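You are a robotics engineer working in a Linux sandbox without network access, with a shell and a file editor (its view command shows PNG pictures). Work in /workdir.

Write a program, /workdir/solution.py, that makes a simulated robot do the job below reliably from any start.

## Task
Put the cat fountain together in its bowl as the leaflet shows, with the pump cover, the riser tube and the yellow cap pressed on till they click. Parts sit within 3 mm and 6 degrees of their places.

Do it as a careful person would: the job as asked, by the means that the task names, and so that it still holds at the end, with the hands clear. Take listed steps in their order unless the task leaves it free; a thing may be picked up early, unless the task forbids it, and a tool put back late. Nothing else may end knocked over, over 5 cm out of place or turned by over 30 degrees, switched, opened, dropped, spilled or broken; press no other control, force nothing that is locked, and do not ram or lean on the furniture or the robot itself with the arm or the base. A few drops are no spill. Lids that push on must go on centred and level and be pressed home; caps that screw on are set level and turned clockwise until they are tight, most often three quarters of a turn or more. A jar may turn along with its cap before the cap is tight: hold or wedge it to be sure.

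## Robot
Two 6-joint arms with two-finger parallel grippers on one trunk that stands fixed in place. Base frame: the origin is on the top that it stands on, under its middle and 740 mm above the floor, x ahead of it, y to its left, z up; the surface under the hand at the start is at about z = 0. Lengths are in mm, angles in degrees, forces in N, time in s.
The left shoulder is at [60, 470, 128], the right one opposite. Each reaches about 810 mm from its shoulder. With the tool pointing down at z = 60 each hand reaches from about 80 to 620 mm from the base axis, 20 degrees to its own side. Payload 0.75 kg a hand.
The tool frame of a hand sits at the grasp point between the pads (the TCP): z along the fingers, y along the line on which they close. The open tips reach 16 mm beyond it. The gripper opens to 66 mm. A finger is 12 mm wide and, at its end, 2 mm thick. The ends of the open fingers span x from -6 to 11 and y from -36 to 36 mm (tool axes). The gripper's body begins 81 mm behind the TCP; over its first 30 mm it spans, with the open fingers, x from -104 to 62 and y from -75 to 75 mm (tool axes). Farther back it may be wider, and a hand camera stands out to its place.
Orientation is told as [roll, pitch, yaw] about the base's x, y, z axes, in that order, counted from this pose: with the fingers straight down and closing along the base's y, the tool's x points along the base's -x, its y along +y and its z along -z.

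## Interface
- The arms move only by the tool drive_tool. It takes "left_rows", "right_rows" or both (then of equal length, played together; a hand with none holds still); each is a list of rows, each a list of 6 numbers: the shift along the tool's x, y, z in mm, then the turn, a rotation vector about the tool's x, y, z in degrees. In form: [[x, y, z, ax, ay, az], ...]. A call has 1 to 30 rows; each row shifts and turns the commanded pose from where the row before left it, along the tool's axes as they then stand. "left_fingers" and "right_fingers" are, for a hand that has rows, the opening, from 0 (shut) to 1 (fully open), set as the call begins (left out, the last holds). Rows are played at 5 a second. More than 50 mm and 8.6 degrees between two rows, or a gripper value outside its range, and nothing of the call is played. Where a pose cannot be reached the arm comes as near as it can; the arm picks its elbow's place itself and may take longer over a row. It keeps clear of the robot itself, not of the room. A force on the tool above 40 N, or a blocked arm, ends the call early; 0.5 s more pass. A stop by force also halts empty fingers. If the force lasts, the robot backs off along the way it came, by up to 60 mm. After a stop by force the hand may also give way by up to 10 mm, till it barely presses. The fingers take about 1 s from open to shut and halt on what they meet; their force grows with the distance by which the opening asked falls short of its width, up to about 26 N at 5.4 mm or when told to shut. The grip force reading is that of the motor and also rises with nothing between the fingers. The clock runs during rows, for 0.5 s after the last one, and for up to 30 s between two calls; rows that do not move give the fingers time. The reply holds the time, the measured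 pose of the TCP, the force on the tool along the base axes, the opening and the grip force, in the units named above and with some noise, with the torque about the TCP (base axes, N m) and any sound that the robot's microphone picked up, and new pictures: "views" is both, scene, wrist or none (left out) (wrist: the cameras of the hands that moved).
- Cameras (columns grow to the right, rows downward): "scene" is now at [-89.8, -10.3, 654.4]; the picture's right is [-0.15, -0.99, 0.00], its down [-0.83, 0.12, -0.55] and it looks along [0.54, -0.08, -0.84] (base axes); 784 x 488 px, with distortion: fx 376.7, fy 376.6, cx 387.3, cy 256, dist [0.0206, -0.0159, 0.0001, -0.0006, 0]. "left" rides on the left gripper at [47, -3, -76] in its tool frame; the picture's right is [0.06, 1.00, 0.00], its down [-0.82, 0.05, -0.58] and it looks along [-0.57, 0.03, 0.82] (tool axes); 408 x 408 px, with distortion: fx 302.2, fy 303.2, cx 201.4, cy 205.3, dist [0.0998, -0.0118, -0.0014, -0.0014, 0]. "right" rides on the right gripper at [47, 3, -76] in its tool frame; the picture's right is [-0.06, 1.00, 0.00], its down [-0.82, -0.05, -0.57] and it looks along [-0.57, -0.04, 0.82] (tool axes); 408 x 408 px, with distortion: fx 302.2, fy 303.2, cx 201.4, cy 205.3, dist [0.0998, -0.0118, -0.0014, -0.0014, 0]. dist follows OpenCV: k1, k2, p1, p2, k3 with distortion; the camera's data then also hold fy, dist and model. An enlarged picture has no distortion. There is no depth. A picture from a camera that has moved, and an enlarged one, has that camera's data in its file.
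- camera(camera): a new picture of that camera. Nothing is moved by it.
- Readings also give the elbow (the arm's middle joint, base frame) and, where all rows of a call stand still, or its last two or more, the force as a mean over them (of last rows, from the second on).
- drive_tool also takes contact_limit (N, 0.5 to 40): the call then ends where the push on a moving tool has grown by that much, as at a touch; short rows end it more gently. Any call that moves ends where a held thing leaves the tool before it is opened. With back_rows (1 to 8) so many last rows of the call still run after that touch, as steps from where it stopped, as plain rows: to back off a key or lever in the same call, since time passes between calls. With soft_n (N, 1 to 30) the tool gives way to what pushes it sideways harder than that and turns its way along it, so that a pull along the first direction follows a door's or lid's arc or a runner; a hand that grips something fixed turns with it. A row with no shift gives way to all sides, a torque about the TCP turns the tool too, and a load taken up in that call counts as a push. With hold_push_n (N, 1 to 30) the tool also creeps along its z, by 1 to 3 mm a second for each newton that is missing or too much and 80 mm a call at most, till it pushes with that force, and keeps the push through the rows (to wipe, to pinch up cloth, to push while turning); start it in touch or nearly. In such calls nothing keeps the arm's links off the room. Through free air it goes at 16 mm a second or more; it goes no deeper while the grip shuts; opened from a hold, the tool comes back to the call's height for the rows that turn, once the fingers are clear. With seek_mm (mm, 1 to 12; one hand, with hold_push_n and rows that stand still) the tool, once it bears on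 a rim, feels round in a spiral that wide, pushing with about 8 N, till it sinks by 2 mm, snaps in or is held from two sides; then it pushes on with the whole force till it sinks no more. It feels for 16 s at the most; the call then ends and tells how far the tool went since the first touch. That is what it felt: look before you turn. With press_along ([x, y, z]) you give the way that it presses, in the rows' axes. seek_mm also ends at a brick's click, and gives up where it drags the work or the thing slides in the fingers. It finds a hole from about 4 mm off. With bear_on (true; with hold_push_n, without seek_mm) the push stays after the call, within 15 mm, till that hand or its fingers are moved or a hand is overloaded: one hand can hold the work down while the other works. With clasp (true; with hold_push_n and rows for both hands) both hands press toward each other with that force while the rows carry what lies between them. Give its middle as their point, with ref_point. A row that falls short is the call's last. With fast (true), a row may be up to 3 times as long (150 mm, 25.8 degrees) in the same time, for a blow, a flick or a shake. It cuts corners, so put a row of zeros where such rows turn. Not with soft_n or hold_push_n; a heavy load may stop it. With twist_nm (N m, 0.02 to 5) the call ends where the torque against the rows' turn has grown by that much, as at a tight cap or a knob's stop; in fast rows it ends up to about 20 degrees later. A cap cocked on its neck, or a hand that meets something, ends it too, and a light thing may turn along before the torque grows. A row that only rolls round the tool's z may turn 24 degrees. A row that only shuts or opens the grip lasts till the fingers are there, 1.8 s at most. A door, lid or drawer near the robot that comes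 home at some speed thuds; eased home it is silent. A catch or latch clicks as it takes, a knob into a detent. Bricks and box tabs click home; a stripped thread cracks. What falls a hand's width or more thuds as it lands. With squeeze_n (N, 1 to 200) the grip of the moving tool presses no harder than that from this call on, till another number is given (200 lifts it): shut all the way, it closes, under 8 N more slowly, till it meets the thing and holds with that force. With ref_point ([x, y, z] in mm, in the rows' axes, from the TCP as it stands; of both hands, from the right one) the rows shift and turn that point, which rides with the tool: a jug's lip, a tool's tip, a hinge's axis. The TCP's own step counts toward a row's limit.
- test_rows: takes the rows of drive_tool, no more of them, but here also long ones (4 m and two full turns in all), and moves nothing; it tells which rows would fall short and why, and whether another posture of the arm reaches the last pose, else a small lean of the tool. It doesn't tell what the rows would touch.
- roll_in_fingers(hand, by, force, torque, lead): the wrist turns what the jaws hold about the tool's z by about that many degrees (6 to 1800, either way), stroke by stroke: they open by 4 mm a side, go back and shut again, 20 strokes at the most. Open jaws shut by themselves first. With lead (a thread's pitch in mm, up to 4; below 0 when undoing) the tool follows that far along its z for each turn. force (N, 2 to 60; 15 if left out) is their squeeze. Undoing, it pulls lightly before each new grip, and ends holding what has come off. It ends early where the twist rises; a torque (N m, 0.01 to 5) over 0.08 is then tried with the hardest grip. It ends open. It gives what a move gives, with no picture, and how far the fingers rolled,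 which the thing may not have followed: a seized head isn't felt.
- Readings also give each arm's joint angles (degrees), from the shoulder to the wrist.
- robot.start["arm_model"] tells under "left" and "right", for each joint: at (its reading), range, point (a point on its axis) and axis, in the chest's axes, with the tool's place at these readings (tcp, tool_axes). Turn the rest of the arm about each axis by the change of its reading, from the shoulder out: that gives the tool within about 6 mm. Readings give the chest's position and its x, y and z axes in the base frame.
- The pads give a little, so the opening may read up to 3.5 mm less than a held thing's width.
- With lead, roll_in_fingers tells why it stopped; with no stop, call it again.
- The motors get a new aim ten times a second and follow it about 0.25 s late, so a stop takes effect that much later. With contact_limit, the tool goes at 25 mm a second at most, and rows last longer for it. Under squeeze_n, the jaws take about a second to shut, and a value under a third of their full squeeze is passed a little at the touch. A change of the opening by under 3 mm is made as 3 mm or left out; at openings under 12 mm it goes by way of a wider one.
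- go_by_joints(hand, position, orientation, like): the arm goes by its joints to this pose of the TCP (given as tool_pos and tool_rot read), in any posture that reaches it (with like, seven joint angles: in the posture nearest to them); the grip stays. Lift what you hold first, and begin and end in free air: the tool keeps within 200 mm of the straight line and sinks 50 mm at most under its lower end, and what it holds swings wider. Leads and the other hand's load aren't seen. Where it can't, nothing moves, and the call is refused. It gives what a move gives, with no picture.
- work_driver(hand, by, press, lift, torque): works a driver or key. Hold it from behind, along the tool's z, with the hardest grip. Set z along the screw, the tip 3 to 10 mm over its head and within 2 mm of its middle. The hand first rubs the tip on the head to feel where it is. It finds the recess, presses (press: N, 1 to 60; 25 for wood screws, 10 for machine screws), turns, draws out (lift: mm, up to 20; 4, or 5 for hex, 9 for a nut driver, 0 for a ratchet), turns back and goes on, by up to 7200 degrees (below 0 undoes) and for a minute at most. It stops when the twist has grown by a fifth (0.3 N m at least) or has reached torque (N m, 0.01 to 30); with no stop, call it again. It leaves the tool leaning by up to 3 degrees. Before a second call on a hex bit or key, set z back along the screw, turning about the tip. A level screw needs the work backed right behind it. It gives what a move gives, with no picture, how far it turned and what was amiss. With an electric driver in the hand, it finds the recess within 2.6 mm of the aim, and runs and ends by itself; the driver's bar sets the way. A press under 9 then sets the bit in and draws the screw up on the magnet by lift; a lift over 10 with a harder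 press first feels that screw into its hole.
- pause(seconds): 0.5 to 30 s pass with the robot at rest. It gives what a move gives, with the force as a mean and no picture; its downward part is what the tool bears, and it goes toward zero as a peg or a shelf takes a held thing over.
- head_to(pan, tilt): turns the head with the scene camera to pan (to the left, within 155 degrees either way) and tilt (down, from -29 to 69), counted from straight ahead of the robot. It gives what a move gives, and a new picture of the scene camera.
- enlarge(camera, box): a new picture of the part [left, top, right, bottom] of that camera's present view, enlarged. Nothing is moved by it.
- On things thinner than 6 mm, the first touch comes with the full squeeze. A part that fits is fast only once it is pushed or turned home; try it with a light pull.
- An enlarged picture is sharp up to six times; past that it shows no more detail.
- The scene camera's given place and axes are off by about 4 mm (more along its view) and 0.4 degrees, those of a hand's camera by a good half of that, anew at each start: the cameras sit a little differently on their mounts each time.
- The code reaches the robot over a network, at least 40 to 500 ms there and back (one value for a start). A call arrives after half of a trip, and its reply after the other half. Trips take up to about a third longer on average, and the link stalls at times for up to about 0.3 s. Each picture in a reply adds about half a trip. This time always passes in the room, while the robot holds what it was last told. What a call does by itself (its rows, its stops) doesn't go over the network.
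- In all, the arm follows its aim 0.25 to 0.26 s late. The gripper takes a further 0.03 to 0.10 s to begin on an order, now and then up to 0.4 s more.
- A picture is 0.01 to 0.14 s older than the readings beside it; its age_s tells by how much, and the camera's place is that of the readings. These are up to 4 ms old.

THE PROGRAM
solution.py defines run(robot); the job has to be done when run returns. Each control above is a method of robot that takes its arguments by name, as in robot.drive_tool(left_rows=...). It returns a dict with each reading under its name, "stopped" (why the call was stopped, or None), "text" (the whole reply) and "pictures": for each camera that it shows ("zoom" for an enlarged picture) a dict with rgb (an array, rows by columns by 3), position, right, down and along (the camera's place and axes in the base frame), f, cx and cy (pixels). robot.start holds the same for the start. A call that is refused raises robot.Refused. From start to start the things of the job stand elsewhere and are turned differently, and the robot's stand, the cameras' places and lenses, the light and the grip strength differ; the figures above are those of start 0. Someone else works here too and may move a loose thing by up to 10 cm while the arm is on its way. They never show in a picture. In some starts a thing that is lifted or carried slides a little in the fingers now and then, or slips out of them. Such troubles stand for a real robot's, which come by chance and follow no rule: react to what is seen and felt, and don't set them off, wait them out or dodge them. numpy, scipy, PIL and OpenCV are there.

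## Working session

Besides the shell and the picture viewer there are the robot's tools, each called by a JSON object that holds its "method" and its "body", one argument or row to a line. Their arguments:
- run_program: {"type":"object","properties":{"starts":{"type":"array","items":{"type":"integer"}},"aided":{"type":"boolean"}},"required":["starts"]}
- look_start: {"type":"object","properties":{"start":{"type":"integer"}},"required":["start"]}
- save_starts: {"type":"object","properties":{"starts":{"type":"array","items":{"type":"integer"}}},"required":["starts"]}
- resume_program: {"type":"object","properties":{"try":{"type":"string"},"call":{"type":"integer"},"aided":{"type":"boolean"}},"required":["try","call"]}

Start 0 reads:
clock: 0.0
left_tool_pos: [348.2, 53.6, 225.4]
left_tool_rot: [1.1, 0.8, -0.5]
left_wrist_force: [0.0, -0.3, -0.4]
left_wrist_torque: [0.01, 0.01, 0.0]
left_gripper_width: 66.0
left_gripper_force: 0.0
left_joint angles: [55.3, 36.0, 0.0, 36.7, 0.1, 108.6, 54.8]
left_elbow: [188.0, 285.2, 336.1]
right_tool_pos: [293.3, -197.1, 270.4]
right_tool_rot: [-0.8, 0.7, 0.2]
right_wrist_force: [0.5, 0.0, 0.5]
right_wrist_torque: [-0.01, 0.0, -0.01]
right_gripper_width: 66.0
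right_gripper_force: 0.0
right_joint angles: [49.4, 1.3, 0.0, 80.4, 0.0, 99.4, 49.2]
right_elbow: [102.9, -419.9, 427.1]
chest position: [0.2, -0.1, 128.0]
chest axes: [[1.0, -0.0004, 0.0], [0.0004, 1.0, 0.0], [0.0, 0.0, 1.0]]
head pan, tilt: [-8.4, 56.8]
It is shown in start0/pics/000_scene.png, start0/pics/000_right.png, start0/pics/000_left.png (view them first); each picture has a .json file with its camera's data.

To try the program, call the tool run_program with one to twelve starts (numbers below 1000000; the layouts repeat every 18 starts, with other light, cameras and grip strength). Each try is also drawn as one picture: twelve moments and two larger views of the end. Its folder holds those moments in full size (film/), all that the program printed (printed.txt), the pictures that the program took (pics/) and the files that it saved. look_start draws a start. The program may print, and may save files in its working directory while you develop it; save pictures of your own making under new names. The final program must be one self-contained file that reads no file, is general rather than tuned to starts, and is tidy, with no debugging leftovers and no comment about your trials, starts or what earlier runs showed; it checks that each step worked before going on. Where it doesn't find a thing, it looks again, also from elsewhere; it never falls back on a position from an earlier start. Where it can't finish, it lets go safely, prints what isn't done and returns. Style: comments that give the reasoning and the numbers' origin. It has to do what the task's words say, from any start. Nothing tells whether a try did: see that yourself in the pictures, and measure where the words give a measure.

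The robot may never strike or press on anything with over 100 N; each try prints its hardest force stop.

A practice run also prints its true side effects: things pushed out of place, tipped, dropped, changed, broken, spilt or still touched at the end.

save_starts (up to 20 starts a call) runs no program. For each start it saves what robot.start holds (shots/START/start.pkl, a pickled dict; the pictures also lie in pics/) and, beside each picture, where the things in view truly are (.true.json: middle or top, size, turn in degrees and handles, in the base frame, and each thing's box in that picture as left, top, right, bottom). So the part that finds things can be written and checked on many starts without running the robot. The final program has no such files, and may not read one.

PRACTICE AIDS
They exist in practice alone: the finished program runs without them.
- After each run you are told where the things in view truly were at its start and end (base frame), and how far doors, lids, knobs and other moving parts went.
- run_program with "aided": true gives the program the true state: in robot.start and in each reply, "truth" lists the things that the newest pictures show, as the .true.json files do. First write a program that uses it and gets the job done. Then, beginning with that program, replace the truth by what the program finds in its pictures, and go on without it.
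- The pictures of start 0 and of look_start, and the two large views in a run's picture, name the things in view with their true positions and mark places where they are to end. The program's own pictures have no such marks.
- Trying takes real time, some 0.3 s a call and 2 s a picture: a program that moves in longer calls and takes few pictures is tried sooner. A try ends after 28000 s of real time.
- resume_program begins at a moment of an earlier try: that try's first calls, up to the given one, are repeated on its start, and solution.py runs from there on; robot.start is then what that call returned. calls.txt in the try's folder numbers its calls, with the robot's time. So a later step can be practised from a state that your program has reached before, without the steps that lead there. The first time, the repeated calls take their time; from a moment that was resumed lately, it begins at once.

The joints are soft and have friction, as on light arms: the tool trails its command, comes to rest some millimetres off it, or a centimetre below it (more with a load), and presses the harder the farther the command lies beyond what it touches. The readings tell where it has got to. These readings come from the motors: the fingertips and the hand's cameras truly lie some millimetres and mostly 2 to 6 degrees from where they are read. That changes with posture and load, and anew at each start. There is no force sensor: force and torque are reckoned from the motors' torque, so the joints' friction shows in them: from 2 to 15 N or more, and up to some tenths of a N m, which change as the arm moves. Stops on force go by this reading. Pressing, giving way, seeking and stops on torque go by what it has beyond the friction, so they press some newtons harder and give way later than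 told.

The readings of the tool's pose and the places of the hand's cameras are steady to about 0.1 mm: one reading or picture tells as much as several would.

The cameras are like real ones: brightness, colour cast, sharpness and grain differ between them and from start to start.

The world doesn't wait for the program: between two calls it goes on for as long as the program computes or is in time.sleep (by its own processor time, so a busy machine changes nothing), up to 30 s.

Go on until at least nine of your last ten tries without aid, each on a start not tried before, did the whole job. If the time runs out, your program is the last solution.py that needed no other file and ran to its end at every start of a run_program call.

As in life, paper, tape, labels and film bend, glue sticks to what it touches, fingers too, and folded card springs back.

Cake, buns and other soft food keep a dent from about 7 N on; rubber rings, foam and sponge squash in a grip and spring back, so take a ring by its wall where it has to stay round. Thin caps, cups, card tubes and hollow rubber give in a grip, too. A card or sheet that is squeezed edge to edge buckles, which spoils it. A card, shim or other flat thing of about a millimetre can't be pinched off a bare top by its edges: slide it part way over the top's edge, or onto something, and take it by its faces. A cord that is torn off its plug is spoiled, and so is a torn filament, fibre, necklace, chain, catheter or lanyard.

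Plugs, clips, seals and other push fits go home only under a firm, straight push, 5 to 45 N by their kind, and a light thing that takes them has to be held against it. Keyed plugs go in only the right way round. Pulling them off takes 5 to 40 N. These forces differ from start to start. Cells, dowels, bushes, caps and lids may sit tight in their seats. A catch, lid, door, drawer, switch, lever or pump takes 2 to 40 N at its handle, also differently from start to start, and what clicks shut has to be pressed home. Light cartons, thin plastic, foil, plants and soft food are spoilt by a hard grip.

```bash
cd /workdir; ls -laR . | head -100; cat start0/pics/*.json; nproc; free -g; python3 -V; pip list 2>/dev/null
```

```text
.:
total 16
drwxr-xr-x  4 agent agent 4096 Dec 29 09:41 .
drwxr-xr-x 22 root  root  4096 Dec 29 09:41 ..
drwxr-xr-x  2 agent agent 4096 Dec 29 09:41 pics
drwxr-xr-x  3 agent agent 4096 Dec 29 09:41 start0

./pics:
total 8
drwxr-xr-x 2 agent agent 4096 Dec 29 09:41 .
drwxr-xr-x 4 agent agent 4096 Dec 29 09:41 ..

./start0:
total 12
drwxr-xr-x 3 agent agent 4096 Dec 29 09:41 .
drwxr-xr-x 4 agent agent 4096 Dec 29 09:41 ..
drwxr-xr-x 2 agent agent 4096 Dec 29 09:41 pics

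./start0/pics:
total 1020
drwxr-xr-x 2 agent agent   4096 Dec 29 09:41 .
drwxr-xr-x 3 agent agent   4096 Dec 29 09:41 ..
-rw-r--r-- 1 agent agent    274 Jan  1  1970 000_left.json
-rw-r--r-- 1 agent agent 209200 Jan  1  1970 000_left.png
-rw-r--r-- 1 agent agent    277 Jan  1  1970 000_right.json
-rw-r--r-- 1 agent agent 194024 Jan  1  1970 000_right.png
-rw-r--r-- 1 agent agent    275 Jan  1  1970 000_scene.json
-rw-r--r-- 1 agent agent 611984 Jan  1  1970 000_scene.png
{"position": [302.0, 49.7, 301.0], "right": [-0.0513, 0.9985, 0.0179], "down": [0.8248, 0.0322, 0.5646], "along": [0.5632, 0.0437, -0.8251], "f": 302.2, "cx": 201.4, "cy": 205.3, "fy": 303.2, "dist": [0.0998, -0.0118, -0.0014, -0.0014, 0], "model": "radial", "age_s": 0.047}{"position": [247.1, -193.4, 345.9], "right": [0.0566, 0.9983, -0.0167], "down": [0.8243, -0.0373, 0.565], "along": [0.5634, -0.0457, -0.8249], "f": 302.2, "cx": 201.4, "cy": 205.3, "fy": 303.2, "dist": [0.0998, -0.0118, -0.0014, -0.0014, 0], "model": "radial", "age_s": 0.039}{"position": [-89.8, -10.3, 654.4], "right": [-0.1458, -0.9893, 0.0], "down": [-0.8274, 0.1219, -0.5482], "along": [0.5423, -0.0799, -0.8364], "f": 376.7, "cx": 387.3, "cy": 256.0, "fy": 376.6, "dist": [0.0206, -0.0159, 0.0001, -0.0006, 0], "model": "radial", "age_s": 0.045}2
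               total        used        free      shared  buff/cache   available
Mem:               3           0           3           0           0           3
Swap:              0           0           0
Python 3.13.15
```

View /workdir/start0/pics/000_scene.png

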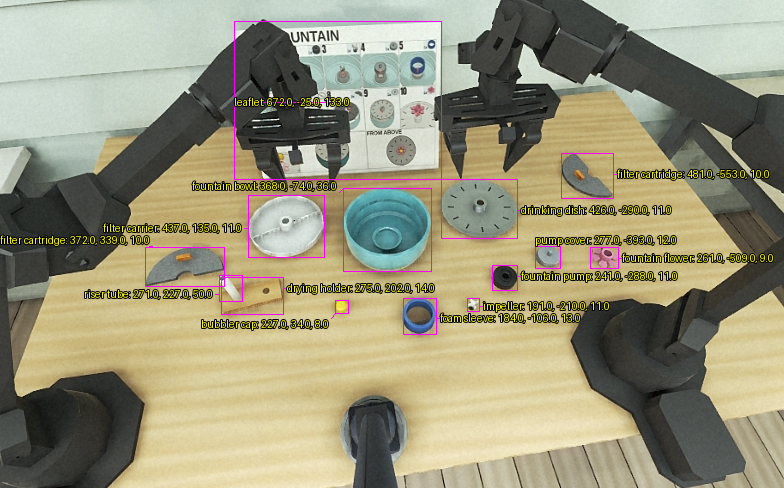

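View /workdir/start0/pics/000_right.png

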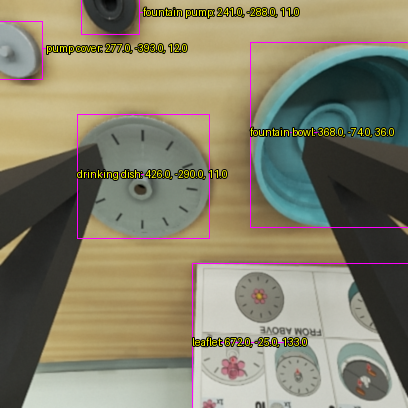

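View /workdir/start0/pics/000_left.png

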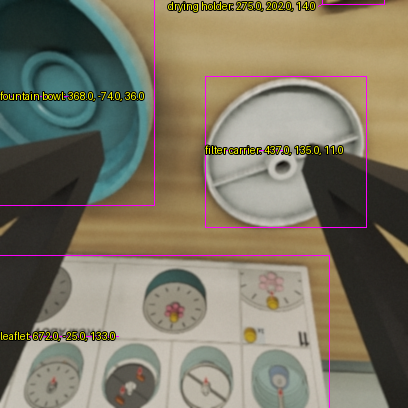

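{"method": "save_starts", "body": {
  "starts": [0,1,2,3,4,5,6,7,8,9,10,11,12,13,14,15,16,17]
}}

```text
shots/0: start.pkl, pics/000_scene.true.json, pics/000_right.true.json, pics/000_left.true.json
shots/1: start.pkl, pics/000_scene.true.json, pics/000_right.true.json, pics/000_left.true.json
shots/2: start.pkl, pics/000_scene.true.json, pics/000_right.true.json, pics/000_left.true.json
shots/3: start.pkl, pics/000_scene.true.json, pics/000_right.true.json, pics/000_left.true.json
shots/4: start.pkl, pics/000_scene.true.json, pics/000_right.true.json, pics/000_left.true.json
shots/5: start.pkl, pics/000_scene.true.json, pics/000_right.true.json, pics/000_left.true.json
shots/6: start.pkl, pics/000_scene.true.json, pics/000_right.true.json, pics/000_left.true.json
shots/7: start.pkl, pics/000_scene.true.json, pics/000_right.true.json, pics/000_left.true.json
shots/8: start.pkl, pics/000_scene.true.json, pics/000_right.true.json, pics/000_left.true.json
shots/9: start.pkl, pics/000_scene.true.json, pics/000_right.true.json, pics/000_left.true.json
shots/10: start.pkl, pics/000_scene.true.json, pics/000_right.true.json, pics/000_left.true.json
shots/11: start.pkl, pics/000_scene.true.json, pics/000_right.true.json, pics/000_left.true.json
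shots/12: start.pkl, pics/000_scene.true.json, pics/000_right.true.json, pics/000_left.true.json
shots/13: start.pkl, pics/000_scene.true.json, pics/000_right.true.json, pics/000_left.true.json
shots/14: start.pkl, pics/000_scene.true.json, pics/000_right.true.json, pics/000_left.true.json
shots/15: start.pkl, pics/000_scene.true.json, pics/000_right.true.json, pics/000_left.true.json
shots/16: start.pkl, pics/000_scene.true.json, pics/000_right.true.json, pics/000_left.true.json
shots/17: start.pkl, pics/000_scene.true.json, pics/000_right.true.json, pics/000_left.true.json
```

```bash
cd /workdir; python3 -c "
import numpy, scipy, cv2, PIL; print(numpy.__version__, scipy.__version__, cv2.__version__, PIL.__version__)"; python3 -c "import matplotlib" ; python3 -c "import numba"; which gcc g++ cc; ls -R shots | head -30
```

```text
2.3.5 1.16.1 4.12.0 12.3.0
shots:
0
1
10
11
12
13
14
15
16
17
2
3
4
5
6
7
8
9

shots/0:
pics
start.pkl

shots/0/pics:
000_left.json
000_left.png
000_left.true.json
000_right.json
000_right.pngTraceback (most recent call last):
  File "<string>", line 1, in <module>
    import matplotlib
ModuleNotFoundError: No module named 'matplotlib'
Traceback (most recent call last):
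  File "<string>", line 1, in <module>
    import numba
ModuleNotFoundError: No module named 'numba'
which: no gcc in (/usr/local/sbin:/usr/local/bin:/usr/sbin:/usr/bin:/sbin:/bin)
which: no g++ in (/usr/local/sbin:/usr/local/bin:/usr/sbin:/usr/bin:/sbin:/bin)
which: no cc in (/usr/local/sbin:/usr/local/bin:/usr/sbin:/usr/bin:/sbin:/bin)
```

```bash
cd /workdir; cat shots/0/pics/000_scene.true.json; echo; python3 -c "
import pickle
d=pickle.load(open('shots/0/start.pkl','rb'))
for k,v in d.items():
    if k=='pictures':
        for c,p in v.items(): print(c,{a:(b if a!='rgb' else b.shape) for a,b in p.items()})
    else: print(k,repr(v))
"
python3 -c "
from PIL import Image
for j in range(3):
    W=Image.new('RGB',(784*2,488*3))
    for i in range(6):
        W.paste(Image.open(f'shots/{j*6+i}/pics/000_scene.png'),((i%2)*784,(i//2)*488))
    W.save(f'pics/all{j}.png')
"
```

```text
{"time_s": 0.0, "things": [{"name": "fountain bowl", "centre": [368.0, -74.0, 36.0], "size": [172.0, 172.0, 72.0], "yaw": -87.0, "tilt": 0, "foot_top_z": [0.0, 72.0], "box": [343, 188, 431, 271]}, {"name": "fountain pump", "centre": [241.0, -288.0, 11.0], "size": [46.0, 46.0, 22.0], "yaw": -16.0, "tilt": 0, "foot_top_z": [0.0, 22.0], "box": [492, 265, 517, 290]}, {"name": "impeller", "centre": [191.0, -210.0, 11.0], "size": [21.0, 21.0, 22.0], "yaw": 10.0, "tilt": 0, "foot_top_z": [0.0, 22.0], "box": [467, 298, 479, 311]}, {"name": "foam sleeve", "centre": [184.0, -106.0, 13.0], "size": [59.0, 59.0, 26.0], "yaw": -62.0, "tilt": 0, "foot_top_z": [0.0, 26.0], "box": [403, 298, 436, 334]}, {"name": "filter carrier", "centre": [437.0, 135.0, 11.0], "size": [158.0, 158.0, 22.0], "yaw": 111.0, "tilt": 0, "foot_top_z": [0.0, 22.0], "box": [248, 195, 324, 257]}, {"name": "filter cartridge", "centre":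 [481.0, -553.0, 10.0], "size": [147.0, 70.0, 19.0], "yaw": 11.0, "tilt": 0, "foot_top_z": [0.0, 19.0], "box": [561, 153, 613, 198]}, {"name": "filter cartridge", "centre": [372.0, 339.0, 10.0], "size": [147.0, 70.0, 19.0], "yaw": -84.0, "tilt": 0, "foot_top_z": [0.0, 19.0], "box": [145, 247, 224, 286]}, {"name": "drinking dish", "centre": [426.0, -290.0, 11.0], "size": [170.0, 170.0, 22.0], "yaw": -99.0, "tilt": 0, "foot_top_z": [0.0, 22.0], "box": [441, 179, 517, 238]}, {"name": "fountain flower", "centre": [261.0, -509.0, 9.0], "size": [55.0, 49.0, 18.0], "yaw": -154.0, "tilt": 0, "foot_top_z": [0.0, 18.0], "box": [590, 247, 618, 268]}, {"name": "pump cover", "centre": [277.0, -393.0, 12.0], "size": [46.0, 46.0, 24.0], "yaw": 56.0, "tilt": 0, "foot_top_z": [0.0, 24.0], "box": [535, 246, 560, 268]}, {"name": "riser tube", "centre": [271.0, 227.0, 50.0], "size": [15.0, 15.0, 76.0], "yaw": -82.0, "tilt": 0, "foot_top_z": [12.0, 88.0], "box": [219, 275, 242, 301]}, {"name": "bubbler cap", "centre": [227.0, 34.0, 8.0], "size": [23.0, 23.0, 16.0], "yaw": 86.0, "tilt": 0, "foot_top_z": [0.0, 16.0], "box": [335, 300, 348, 313]}, {"name": "drying holder", "centre": [275.0, 202.0, 14.0], "size": [110.0, 44.0, 28.0], "yaw": -82.0, "tilt": 0, "foot_top_z": [0.0, 28.0], "box": [221, 277, 283, 314]}, {"name": "leaflet", "centre": [672.0, -25.0, 133.0], "size": [420.0, 193.0, 265.0], "yaw": -94.0, "tilt": 0, "foot_top_z": [0.0, 265.0], "box": [234, 21, 441, 179]}]}
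stopped None
text 'clock: 0.0\nleft_tool_pos: [348.2, 53.6, 225.4]\nleft_tool_rot: [1.1, 0.8, -0.5]\nleft_wrist_force: [0.0, -0.3, -0.4]\nleft_wrist_torque: [0.01, 0.01, 0.0]\nleft_gripper_width: 66.0\nleft_gripper_force: 0.0\nleft_joint angles: [55.3, 36.0, 0.0, 36.7, 0.1, 108.6, 54.8]\nleft_elbow: [188.0, 285.2, 336.1]\nright_tool_pos: [293.3, -197.1, 270.4]\nright_tool_rot: [-0.8, 0.7, 0.2]\nright_wrist_force: [0.5, 0.0, 0.5]\nright_wrist_torque: [-0.01, 0.0, -0.01]\nright_gripper_width: 66.0\nright_gripper_force: 0.0\nright_joint angles: [49.4, 1.3, 0.0, 80.4, 0.0, 99.4, 49.2]\nright_elbow: [102.9, -419.9, 427.1]\nchest position: [0.2, -0.1, 128.0]\nchest axes: [[1.0, -0.0004, 0.0], [0.0004, 1.0, 0.0], [0.0, 0.0, 1.0]]\nhead pan, tilt: [-8.4, 56.8]'
clock 0.0
left_tool_pos [348.2, 53.6, 225.4]
left_tool_rot [1.1, 0.8, -0.5]
left_wrist_force [0.0, -0.3, -0.4]
left_wrist_torque [0.01, 0.01, 0.0]
left_gripper_width 66.0
left_gripper_force 0.0
left_joint angles [55.3, 36.0, 0.0, 36.7, 0.1, 108.6, 54.8]
left_elbow [188.0, 285.2, 336.1]
right_tool_pos [293.3, -197.1, 270.4]
right_tool_rot [-0.8, 0.7, 0.2]
right_wrist_force [0.5, 0.0, 0.5]
right_wrist_torque [-0.01, 0.0, -0.01]
right_gripper_width 66.0
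right_gripper_force 0.0
right_joint angles [49.4, 1.3, 0.0, 80.4, 0.0, 99.4, 49.2]
right_elbow [102.9, -419.9, 427.1]
chest position [0.2, -0.1, 128.0]
chest axes [[1.0, -0.0004, 0.0], [0.0004, 1.0, 0.0], [0.0, 0.0, 1.0]]
head pan, tilt [-8.4, 56.8]
scene {'position': array([-89.8, -10.3, 654.4]), 'right': array([-0.1458, -0.9893,  0.    ]), 'down': array([-0.8274,  0.1219, -0.5482]), 'along': array([ 0.5423, -0.0799, -0.8364]), 'f': 376.7, 'cx': 387.3, 'cy': 256.0, 'fy': 376.6, 'dist': array([ 0.0206, -0.0159,  0.0001, -0.0006,  0.    ]), 'model': 'radial', 'age_s': 0.045, 'rgb': (488, 784, 3)}
right {'position': array([ 247.1, -193.4,  345.9]), 'right': array([ 0.0566,  0.9983, -0.0167]), 'down': array([ 0.8243, -0.0373,  0.565 ]), 'along': array([ 0.5634, -0.0457, -0.8249]), 'f': 302.2, 'cx': 201.4, 'cy': 205.3, 'fy': 303.2, 'dist': array([ 0.0998, -0.0118, -0.0014, -0.0014,  0.    ]), 'model': 'radial', 'age_s': 0.039, 'rgb': (408, 408, 3)}
left {'position': array([302. ,  49.7, 301. ]), 'right': array([-0.0513,  0.9985,  0.0179]), 'down': array([0.8248, 0.0322, 0.5646]), 'along': array([ 0.5632,  0.0437, -0.8251]), 'f': 302.2, 'cx': 201.4, 'cy': 205.3, 'fy': 303.2, 'dist': array([ 0.0998, -0.0118, -0.0014, -0.0014,  0.    ]), 'model': 'radial', 'age_s': 0.047, 'rgb': (408, 408, 3)}
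arm_model {'left': {'at': [55.28, 35.99, 0.0, 36.7, 0.05, 108.65, 54.78], 'range': [[-175.0, 175.0], [-104.0, 70.0], [0.0, 0.0], [2.0, 178.0], [-175.0, 175.0], [-105.0, 126.0], [-175.0, 175.0]], 'point': [[60.0, 470.0, -48.0], [60.0, 470.0, 0.0], [60.0, 470.0, 0.0], [187.8, 285.5, 207.8], [296.6, 128.5, 267.3], [351.0, 50.0, 297.0], [349.5, 52.0, 192.3]], 'axis': [[0.0, 0.0, -1.0], [0.822, 0.5695, 0.0], [0.0, 0.0, 0.0], [0.822, 0.5695, 0.0], [-0.5437, 0.7848, -0.2975], [0.8222, 0.5693, -0.0009], [0.0141, -0.0187, 0.9997]], 'slides': [False, False, False, False, False, False, False], 'tcp': [348.2, 53.8, 97.3], 'tool_axes': [[-0.9999, 0.0082, 0.0134], [0.0084, 0.9998, 0.0186], [-0.0133, 0.0187, -0.9997]]}, 'right': {'at': [49.45, 1.27, 0.0, 80.42, 0.05, 99.44, 49.23], 'range': [[-175.0, 175.0], [-104.0, 70.0], [0.0, 0.0], [2.0, 178.0], [-175.0, 175.0], [-105.0, 126.0], [-175.0, 175.0]], 'point': [[60.0, -470.0, -48.0], [60.0, -470.0, 0.0], [60.0, -470.0, 0.0], [103.0, -419.7, 298.6], [231.7, -269.3, 327.5], [296.0, -194.1, 342.0], [294.6, -195.7, 237.3]], 'axis': [[0.0, 0.0, 1.0], [-0.7598, 0.6501, 0.0], [0.0, 0.0, 0.0], [-0.7598, 0.6501, 0.0], [0.6433, 0.7519, 0.1445], [-0.7599, 0.65, 0.0008], [-0.0135, -0.0145, -0.9998]], 'slides': [False, False, False, False, False, False, False], 'tcp': [293.4, -197.0, 142.3], 'tool_axes': [[-0.9999, -0.003, 0.0128], [-0.0032, 0.9999, -0.0144], [-0.0127, -0.0145, -0.9998]]}}
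```

View /workdir/pics/all0.png

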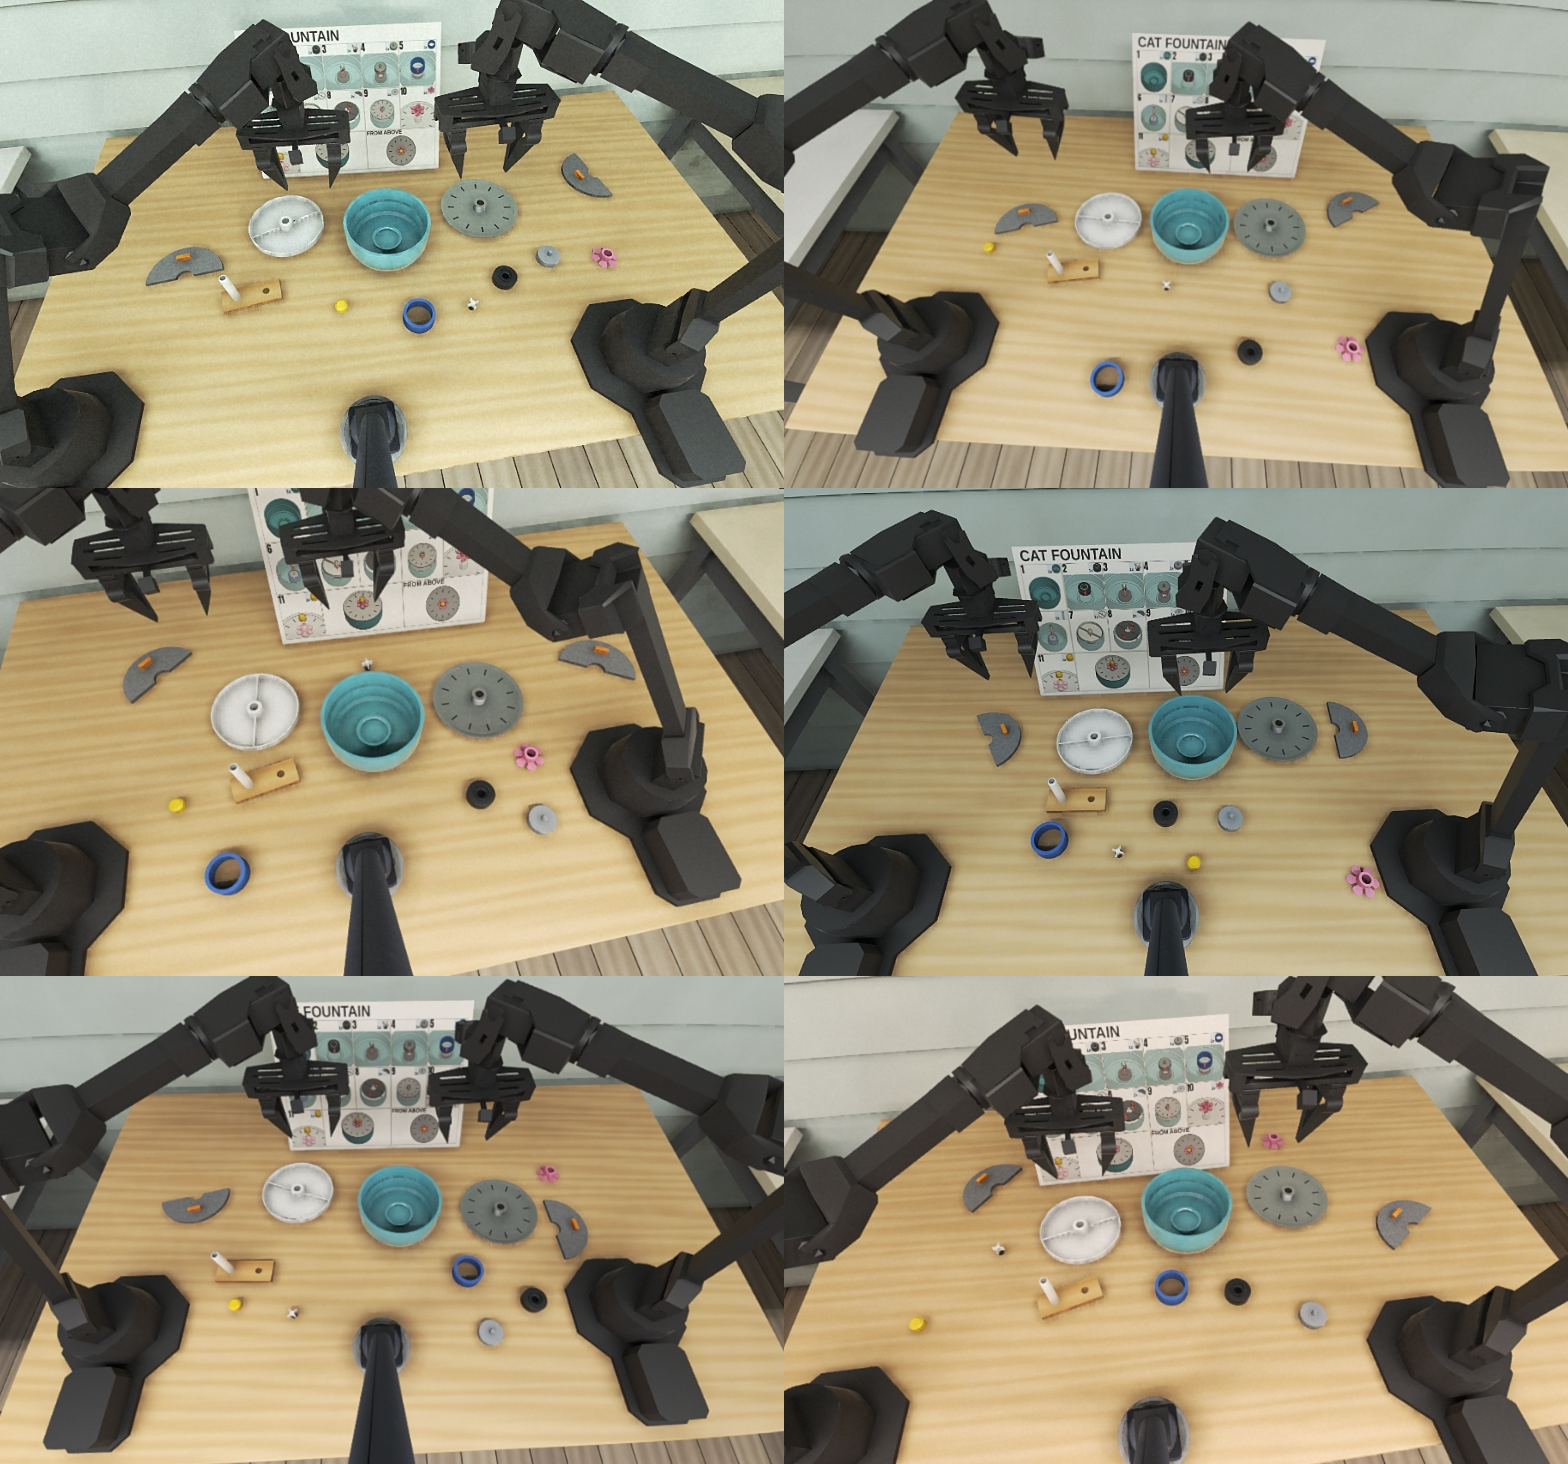

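View /workdir/pics/all1.png

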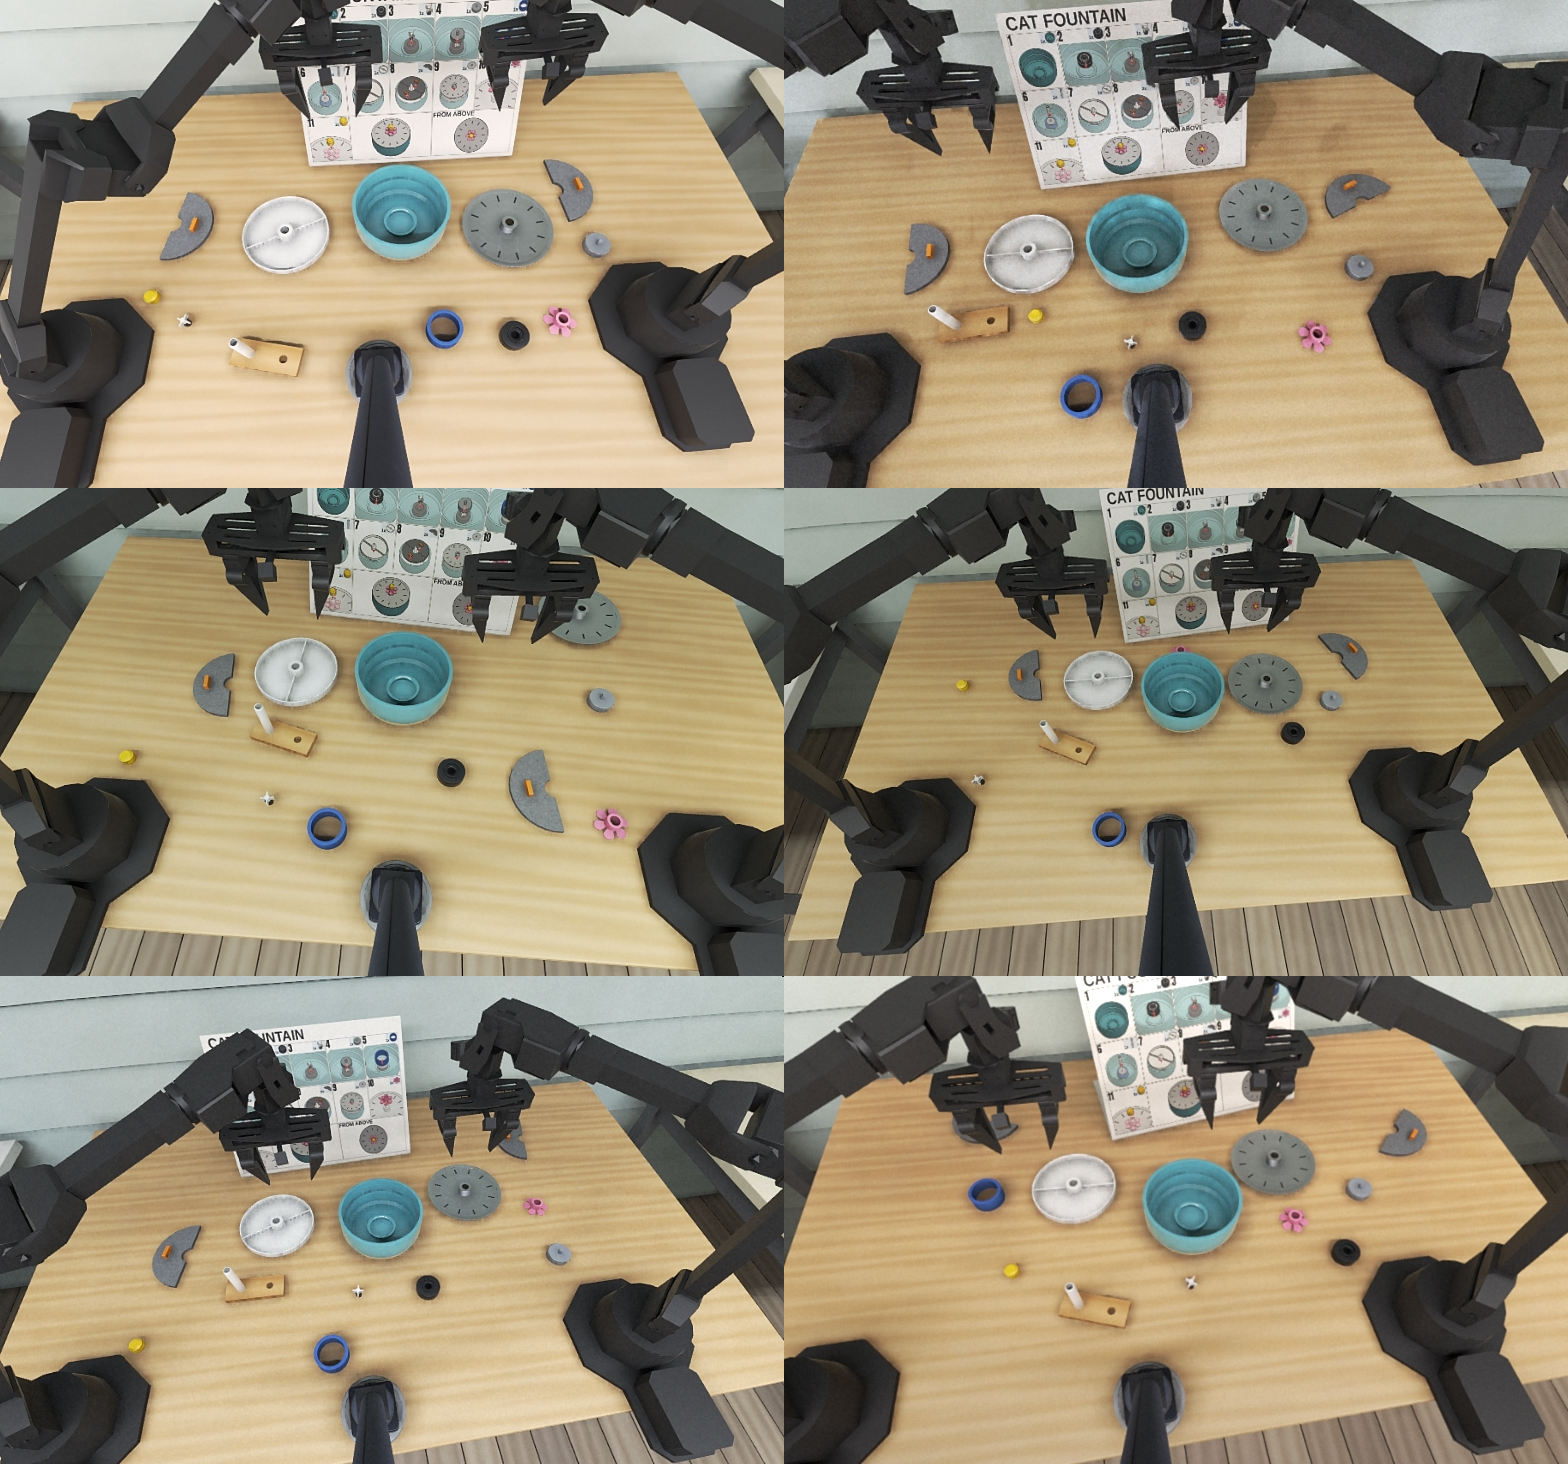

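```bash
cd /workdir; python3 -c "
import json,collections
T=collections.defaultdict(list)
for s in range(18):
    th={}
    for c in ['scene']:
        for t in json.load(open(f'shots/{s}/pics/000_{c}.true.json'))['things']:
            T[t['name']].append((s,t['centre'],t['yaw'],t['size']))
for k,v in T.items():
    print(k,set(tuple(x[3]) for x in v))
    print('  ',' '.join(f'{s}:({c[0]:.0f},{c[1]:.0f},{y:.0f})' for s,c,y,_ in v))
import pickle
for s in range(18):
    d=pickle.load(open(f'shots/{s}/start.pkl','rb'))
    p=d['pictures']
    print(s,d['left_tool_pos'],d['right_tool_pos'],d['head pan, tilt'],p['scene']['position'],p['scene']['f'],p['left']['f'],p['right']['f'],d['chest position'],d['arm_model']['left']['point'][1],d['arm_model']['right']['point'][1])
"

```

```text
fountain bowl {(172.0, 172.0, 72.0)}
   0:(368,-74,-87) 1:(331,-12,-88) 2:(236,-47,-101) 3:(325,-66,91) 4:(285,-48,-90) 5:(384,-104,-87) 6:(278,-58,6) 7:(261,6,-87) 8:(377,8,-94) 9:(310,-51,-89) 10:(358,-64,-93) 11:(306,-116,94) 12:(317,-102,-95) 13:(329,-148,-95) 14:(401,-11,-94) 15:(322,-150,-92) 16:(360,-100,-90) 17:(365,-100,-88)
fountain pump {(46.0, 46.0, 22.0)}
   0:(241,-288,-16) 1:(64,-137,-38) 2:(84,-200,50) 3:(177,-6,94) 4:(81,-298,-144) 5:(214,-172,-177) 6:(48,-225,-147) 7:(112,-69,-154) 8:(209,-82,-168) 9:(211,-278,88) 10:(202,-133,-144) 11:(190,-371,17) 12:(135,-214,-88) 13:(427,-596,115) 14:(48,-280,-65) 15:(161,-191,-173) 16:(201,-100,65) 17:(330,-543,74)
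impeller {(21.0, 21.0, 22.0)}
   0:(191,-210,10) 1:(195,31,-134) 2:(381,-60,6) 3:(109,79,159) 4:(71,165,42) 5:(359,259,177) 6:(112,315,67) 7:(95,34,-23) 8:(141,215,10) 9:(151,366,-60) 10:(212,2,170) 11:(173,-92,50) 12:(264,29,131) 13:(90,212,124) 14:(506,370,163) 15:(420,278,88) 16:(492,-103,59) 17:(197,36,101)
foam sleeve {(59.0, 59.0, 26.0)}
   0:(184,-106,-62) 1:(2,129,-44) 2:(35,212,-106) 3:(137,201,-179) 4:(144,-178,16) 5:(236,-56,134) 6:(67,-111,-17) 7:(22,113,-52) 8:(99,112,-96) 9:(35,107,74) 10:(103,60,78) 11:(412,256,168) 12:(18,231,-132) 13:(168,-126,44) 14:(251,-46,179) 15:(151,241,-47) 16:(98,70,74) 17:(145,305,-129)
filter carrier {(158.0, 158.0, 22.0)}
   0:(437,135,111) 1:(365,180,86) 2:(320,158,175) 3:(351,135,-84) 4:(354,179,69) 5:(392,105,-75) 6:(269,156,-69) 7:(286,205,89) 8:(409,215,-5) 9:(383,136,-89) 10:(403,159,-69) 11:(407,93,-93) 12:(430,88,-90) 13:(349,58,-77) 14:(390,178,-88) 15:(383,83,-1) 16:(404,114,-86) 17:(401,108,-72)
filter cartridge {(147.0, 70.0, 19.0)}
   0:(481,-553,11) 0:(372,339,-84) 1:(440,-404,-58) 1:(370,385,-73) 2:(320,-517,-121) 2:(459,356,-48) 3:(353,-411,174) 3:(381,334,-152) 4:(242,-419,-177) 4:(320,401,104) 5:(335,-533,-55) 5:(545,310,-39) 6:(335,-407,-175) 6:(299,332,168) 7:(356,-426,-68) 7:(307,388,-174) 8:(188,-214,7) 8:(367,370,9) 9:(424,-465,-158) 9:(406,310,9) 10:(589,-437,-13) 10:(362,375,-12) 11:(435,-605,137) 11:(594,288,65) 12:(452,-561,-75) 12:(332,292,-96) 13:(236,-580,44) 13:(318,237,-3) 14:(526,-402,-40) 14:(358,420,69) 15:(272,-617,131) 15:(290,250,5) 16:(515,-556,96) 16:(421,343,-105) 17:(588,-522,16) 17:(340,333,107)
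drinking dish {(170.0, 170.0, 22.0)}
   0:(426,-290,-99) 1:(365,-205,-90) 2:(269,-252,-90) 3:(365,-255,-90) 4:(289,-272,-87) 5:(423,-327,-90) 6:(255,-258,-85) 7:(321,-238,-90) 8:(598,-354,90) 9:(347,-246,-88) 10:(431,-271,-86) 11:(415,-305,-90) 12:(397,-333,3) 13:(396,-382,8) 14:(415,-205,-90) 15:(348,-405,-80) 16:(361,-323,-83) 17:(389,-322,-82)
fountain flower {(55.0, 49.0, 18.0)}
   0:(261,-509,-154) 1:(83,-333,150) 2:(137,-306,175) 3:(42,-334,-103) 4:(387,-411,-105) 5:(592,-345,175) 6:(69,-309,-165) 7:(73,-267,121) 8:(139,-335,-140) 9:(448,-59,-2) 10:(364,-419,-164) 11:(274,-304,-55) 12:(206,-366,-65) 13:(176,-251,-170) 14:(247,-233,-176) 15:(95,-337,-165) 16:(355,-495,-27) 17:(180,-145,38)
pump cover {(46.0, 46.0, 24.0)}
   0:(277,-393,56) 1:(194,-211,69) 2:(25,-287,172) 3:(163,-125,69) 4:(23,-203,-160) 5:(154,-291,120) 6:(204,-412,-10) 7:(185,-381,-79) 8:(377,-359,105) 9:(287,-383,127) 10:(235,-416,-92) 11:(319,-449,123) 12:(279,-551,47) 13:(90,-257,133) 14:(295,-394,-162) 15:(191,-491,-90) 16:(151,-229,139) 17:(105,-324,-15)
riser tube {(15.0, 15.0, 76.0)}
   0:(271,227,-82) 1:(220,264,-80) 2:(174,176,-80) 3:(215,188,-91) 4:(165,296,-92) 5:(238,151,-75) 6:(50,203,-103) 7:(159,315,-87) 8:(269,238,-106) 9:(228,221,-116) 10:(256,225,-92) 11:(164,95,-110) 12:(127,173,-63) 13:(147,140,-58) 14:(209,192,-61) 15:(184,65,-96) 16:(264,174,-92) 17:(257,190,-88)
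bubbler cap {(23.0, 23.0, 16.0)}
   0:(227,34,86) 1:(275,443,27) 2:(162,294,108) 3:(86,-51,179) 4:(95,278,-151) 5:(227,381,-142) 6:(162,381,61) 7:(162,189,34) 8:(204,472,-130) 9:(389,446,117) 10:(175,403,117) 11:(246,207,94) 12:(282,405,102) 13:(461,261,28) 14:(112,248,158) 15:(249,-29,36) 16:(217,-20,-111) 17:(83,-25,123)
drying holder {(110.0, 44.0, 28.0)}
   0:(275,202,-82) 1:(224,238,-80) 2:(179,150,-80) 3:(214,162,-91) 4:(164,270,-92) 5:(245,126,-75) 6:(44,178,-103) 7:(160,289,-87) 8:(262,213,-106) 9:(216,198,-116) 10:(255,199,-92) 11:(155,70,-110) 12:(139,150,-63) 13:(161,118,-58) 14:(222,169,-61) 15:(181,40,-96) 16:(263,148,-92) 17:(258,164,-88)
leaflet {(420.0, 193.0, 265.0)}
   0:(672,-25,-94) 1:(626,-78,-91) 2:(556,-117,-93) 3:(578,58,-90) 4:(578,-1,-90) 5:(619,-15,-90) 6:(522,-95,-90) 7:(535,-17,-88) 8:(645,-4,-95) 9:(609,-124,-84) 10:(665,42,-88) 11:(649,-183,-81) 12:(660,-206,-84) 13:(610,-223,-89) 14:(619,109,-88) 15:(611,-111,-97) 16:(656,-173,-84) 17:(637,-108,-89)
0 [348.2, 53.6, 225.4] [293.3, -197.1, 270.4] [-8.4, 56.8] [-89.8 -10.3 654.4] 376.7 302.2 302.2 [0.2, -0.1, 128.0] [60.0, 470.0, 0.0] [60.0, -470.0, 0.0]
1 [327.8, 260.1, 260.7] [342.4, -76.8, 225.9] [2.7, 60.8] [-93.7   3.2 649.5] 326.2 302.2 302.2 [-0.0, 0.1, 128.0] [60.0, 470.0, 0.0] [60.0, -470.0, 0.0]
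2 [365.8, 201.8, 227.3] [349.4, -40.5, 225.1] [-11.4, 63.8] [-98.5 -12.4 646.2] 397.7 302.2 302.2 [0.2, 0.0, 128.1] [60.0, 470.0, 0.0] [60.0, -470.0, 0.0]
3 [347.5, 232.2, 228.3] [278.2, -70.7, 250.1] [-2.9, 56.7] [-89.1  -3.6 654.4] 367.9 302.2 302.2 [0.1, 0.0, 128.1] [60.0, 470.0, 0.0] [60.0, -470.0, 0.0]
4 [335.2, 109.4, 225.7] [313.7, -160.4, 227.6] [-2.0, 62.3] [-95.4  -2.2 647.8] 337.8 302.2 302.2 [0.0, 0.1, 128.0] [60.0, 470.0, 0.0] [60.0, -470.0, 0.0]
5 [345.8, 68.6, 225.6] [292.2, -199.1, 310.1] [-8.0, 54.7] [-87.6 -10.  656.9] 396.1 302.2 302.2 [-0.1, -0.1, 128.0] [60.0, 470.0, 0.0] [60.0, -470.0, 0.0]
6 [350.7, 37.3, 226.0] [344.9, -235.6, 228.7] [-4.3, 64.4] [-98.2  -4.6 645.5] 387.0 302.2 302.2 [0.1, -0.1, 128.1] [60.0, 470.0, 0.0] [60.0, -470.0, 0.0]
7 [346.1, 234.2, 227.5] [335.4, -106.2, 251.0] [-7.0, 61.7] [-95.2  -7.9 648.5] 395.6 302.2 302.2 [0.2, -0.0, 127.9] [60.0, 470.0, 0.0] [60.0, -470.0, 0.0]
8 [317.4, 155.6, 264.4] [323.9, -137.4, 226.8] [3.7, 60.8] [-93.8   4.3 649.6] 416.6 302.2 302.2 [0.1, 0.1, 128.1] [60.0, 470.0, 0.0] [60.0, -470.0, 0.0]
9 [326.0, 135.6, 227.1] [315.3, -157.9, 226.9] [-3.8, 64.4] [-98.1  -4.1 645.5] 333.0 302.2 302.2 [-0.1, -0.1, 128.1] [60.0, 470.0, 0.0] [60.0, -470.0, 0.0]
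10 [341.0, 89.3, 226.0] [353.1, -222.5, 227.3] [-9.0, 55.8] [-88.9 -11.3 655.6] 363.0 302.2 302.2 [0.0, 0.1, 128.0] [60.0, 470.0, 0.0] [60.0, -470.0, 0.0]
11 [329.2, 126.9, 227.2] [311.8, -166.1, 251.3] [-9.1, 59.0] [-92.4 -10.8 651.7] 413.3 302.2 302.2 [-0.0, 0.0, 128.0] [60.0, 470.0, 0.0] [60.0, -470.0, 0.0]
12 [349.3, 48.3, 225.2] [359.3, -212.4, 227.5] [1.0, 67.2] [-101.6    1.1  642.5] 331.7 302.2 302.2 [0.1, -0.1, 128.1] [60.0, 470.0, 0.0] [60.0, -470.0, 0.0]
13 [350.5, 37.1, 224.6] [400.9, -325.0, 227.2] [-23.2, 57.7] [-95.8 -27.5 653.2] 365.4 302.2 302.2 [-0.0, 0.2, 128.1] [60.0, 470.0, 0.0] [60.0, -470.0, 0.0]
14 [327.1, 132.8, 252.3] [322.4, -142.6, 227.2] [0.8, 60.7] [-92.6   1.1 648.2] 419.6 302.2 302.2 [0.1, -0.1, 128.2] [60.0, 470.0, 0.0] [60.0, -470.0, 0.0]
15 [286.9, 22.8, 225.5] [300.9, -186.0, 286.8] [-18.8, 61.3] [-97.8 -21.1 648.9] 423.7 302.2 302.2 [0.0, 0.1, 128.0] [60.0, 470.0, 0.0] [60.0, -470.0, 0.0]
16 [334.1, 113.4, 226.2] [322.4, -142.9, 270.7] [-3.2, 61.4] [-94.5  -3.7 648.9] 354.7 302.2 302.2 [0.0, -0.1, 128.1] [60.0, 470.0, 0.0] [60.0, -470.0, 0.0]
17 [297.3, 191.7, 256.1] [335.4, -105.9, 226.1] [-11.5, 57.8] [-91.7 -13.9 653. ] 369.6 302.2 302.2 [-0.1, 0.2, 127.8] [60.0, 470.0, 0.0] [60.0, -470.0, 0.0]
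```

```bash
mkdir -p /workdir/dev; cd /workdir; cat > solution.py <<'EOF'
import numpy as np, pickle
from PIL import Image
def run(robot):
    r=robot.go_by_joints(hand='left',position=[300,450,250],orientation=[0,0,0]); print(r['text'])
    r=robot.go_by_joints(hand='right',position=[300,-450,300],orientation=[0,0,0]); print(r['text'])
    r=robot.head_to(pan=-2,tilt=40); print(r['text']); print(r.keys()); print(r.get('truth'))
    p=r['pictures']['scene']
    def proj(X):
        d=np.array(X)-p['position']; z=d@p['along']
        return np.array([p['cx']+p['f']*(d@p['right'])/z,p['cy']+p['f']*(d@p['down'])/z])
    for t in r['truth']:
        b=t['box']
        if t['name']=='leaflet':
            l,tp,rr,bt=b
            z=robot.enlarge(camera='scene',box=b); print(z['text']); print({k:(v if k!='rgb' else v.shape) for k,v in z['pictures']['zoom'].items()})
            w,h=(rr-l)/2,(bt-tp)/2
            for i in range(2):
                for j in range(2):
                    robot.enlarge(camera='scene',box=[int(l+i*w-8),int(tp+j*h-8),int(l+i*w+w+8),int(tp+j*h+h+8)])
    for t in r['truth']:
        b=t['box']
        if t['name']!='leaflet':
            cx,cy=(b[0]+b[2])/2,(b[1]+b[3])/2
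            s=max(b[2]-b[0],b[3]-b[1],50)/2+6
            print(t['name'])
            robot.enlarge(camera='scene',box=[int(cx-s),int(cy-s),int(cx+s),int(min(487,cy+s))])
EOF
```

```text
(no output)
```

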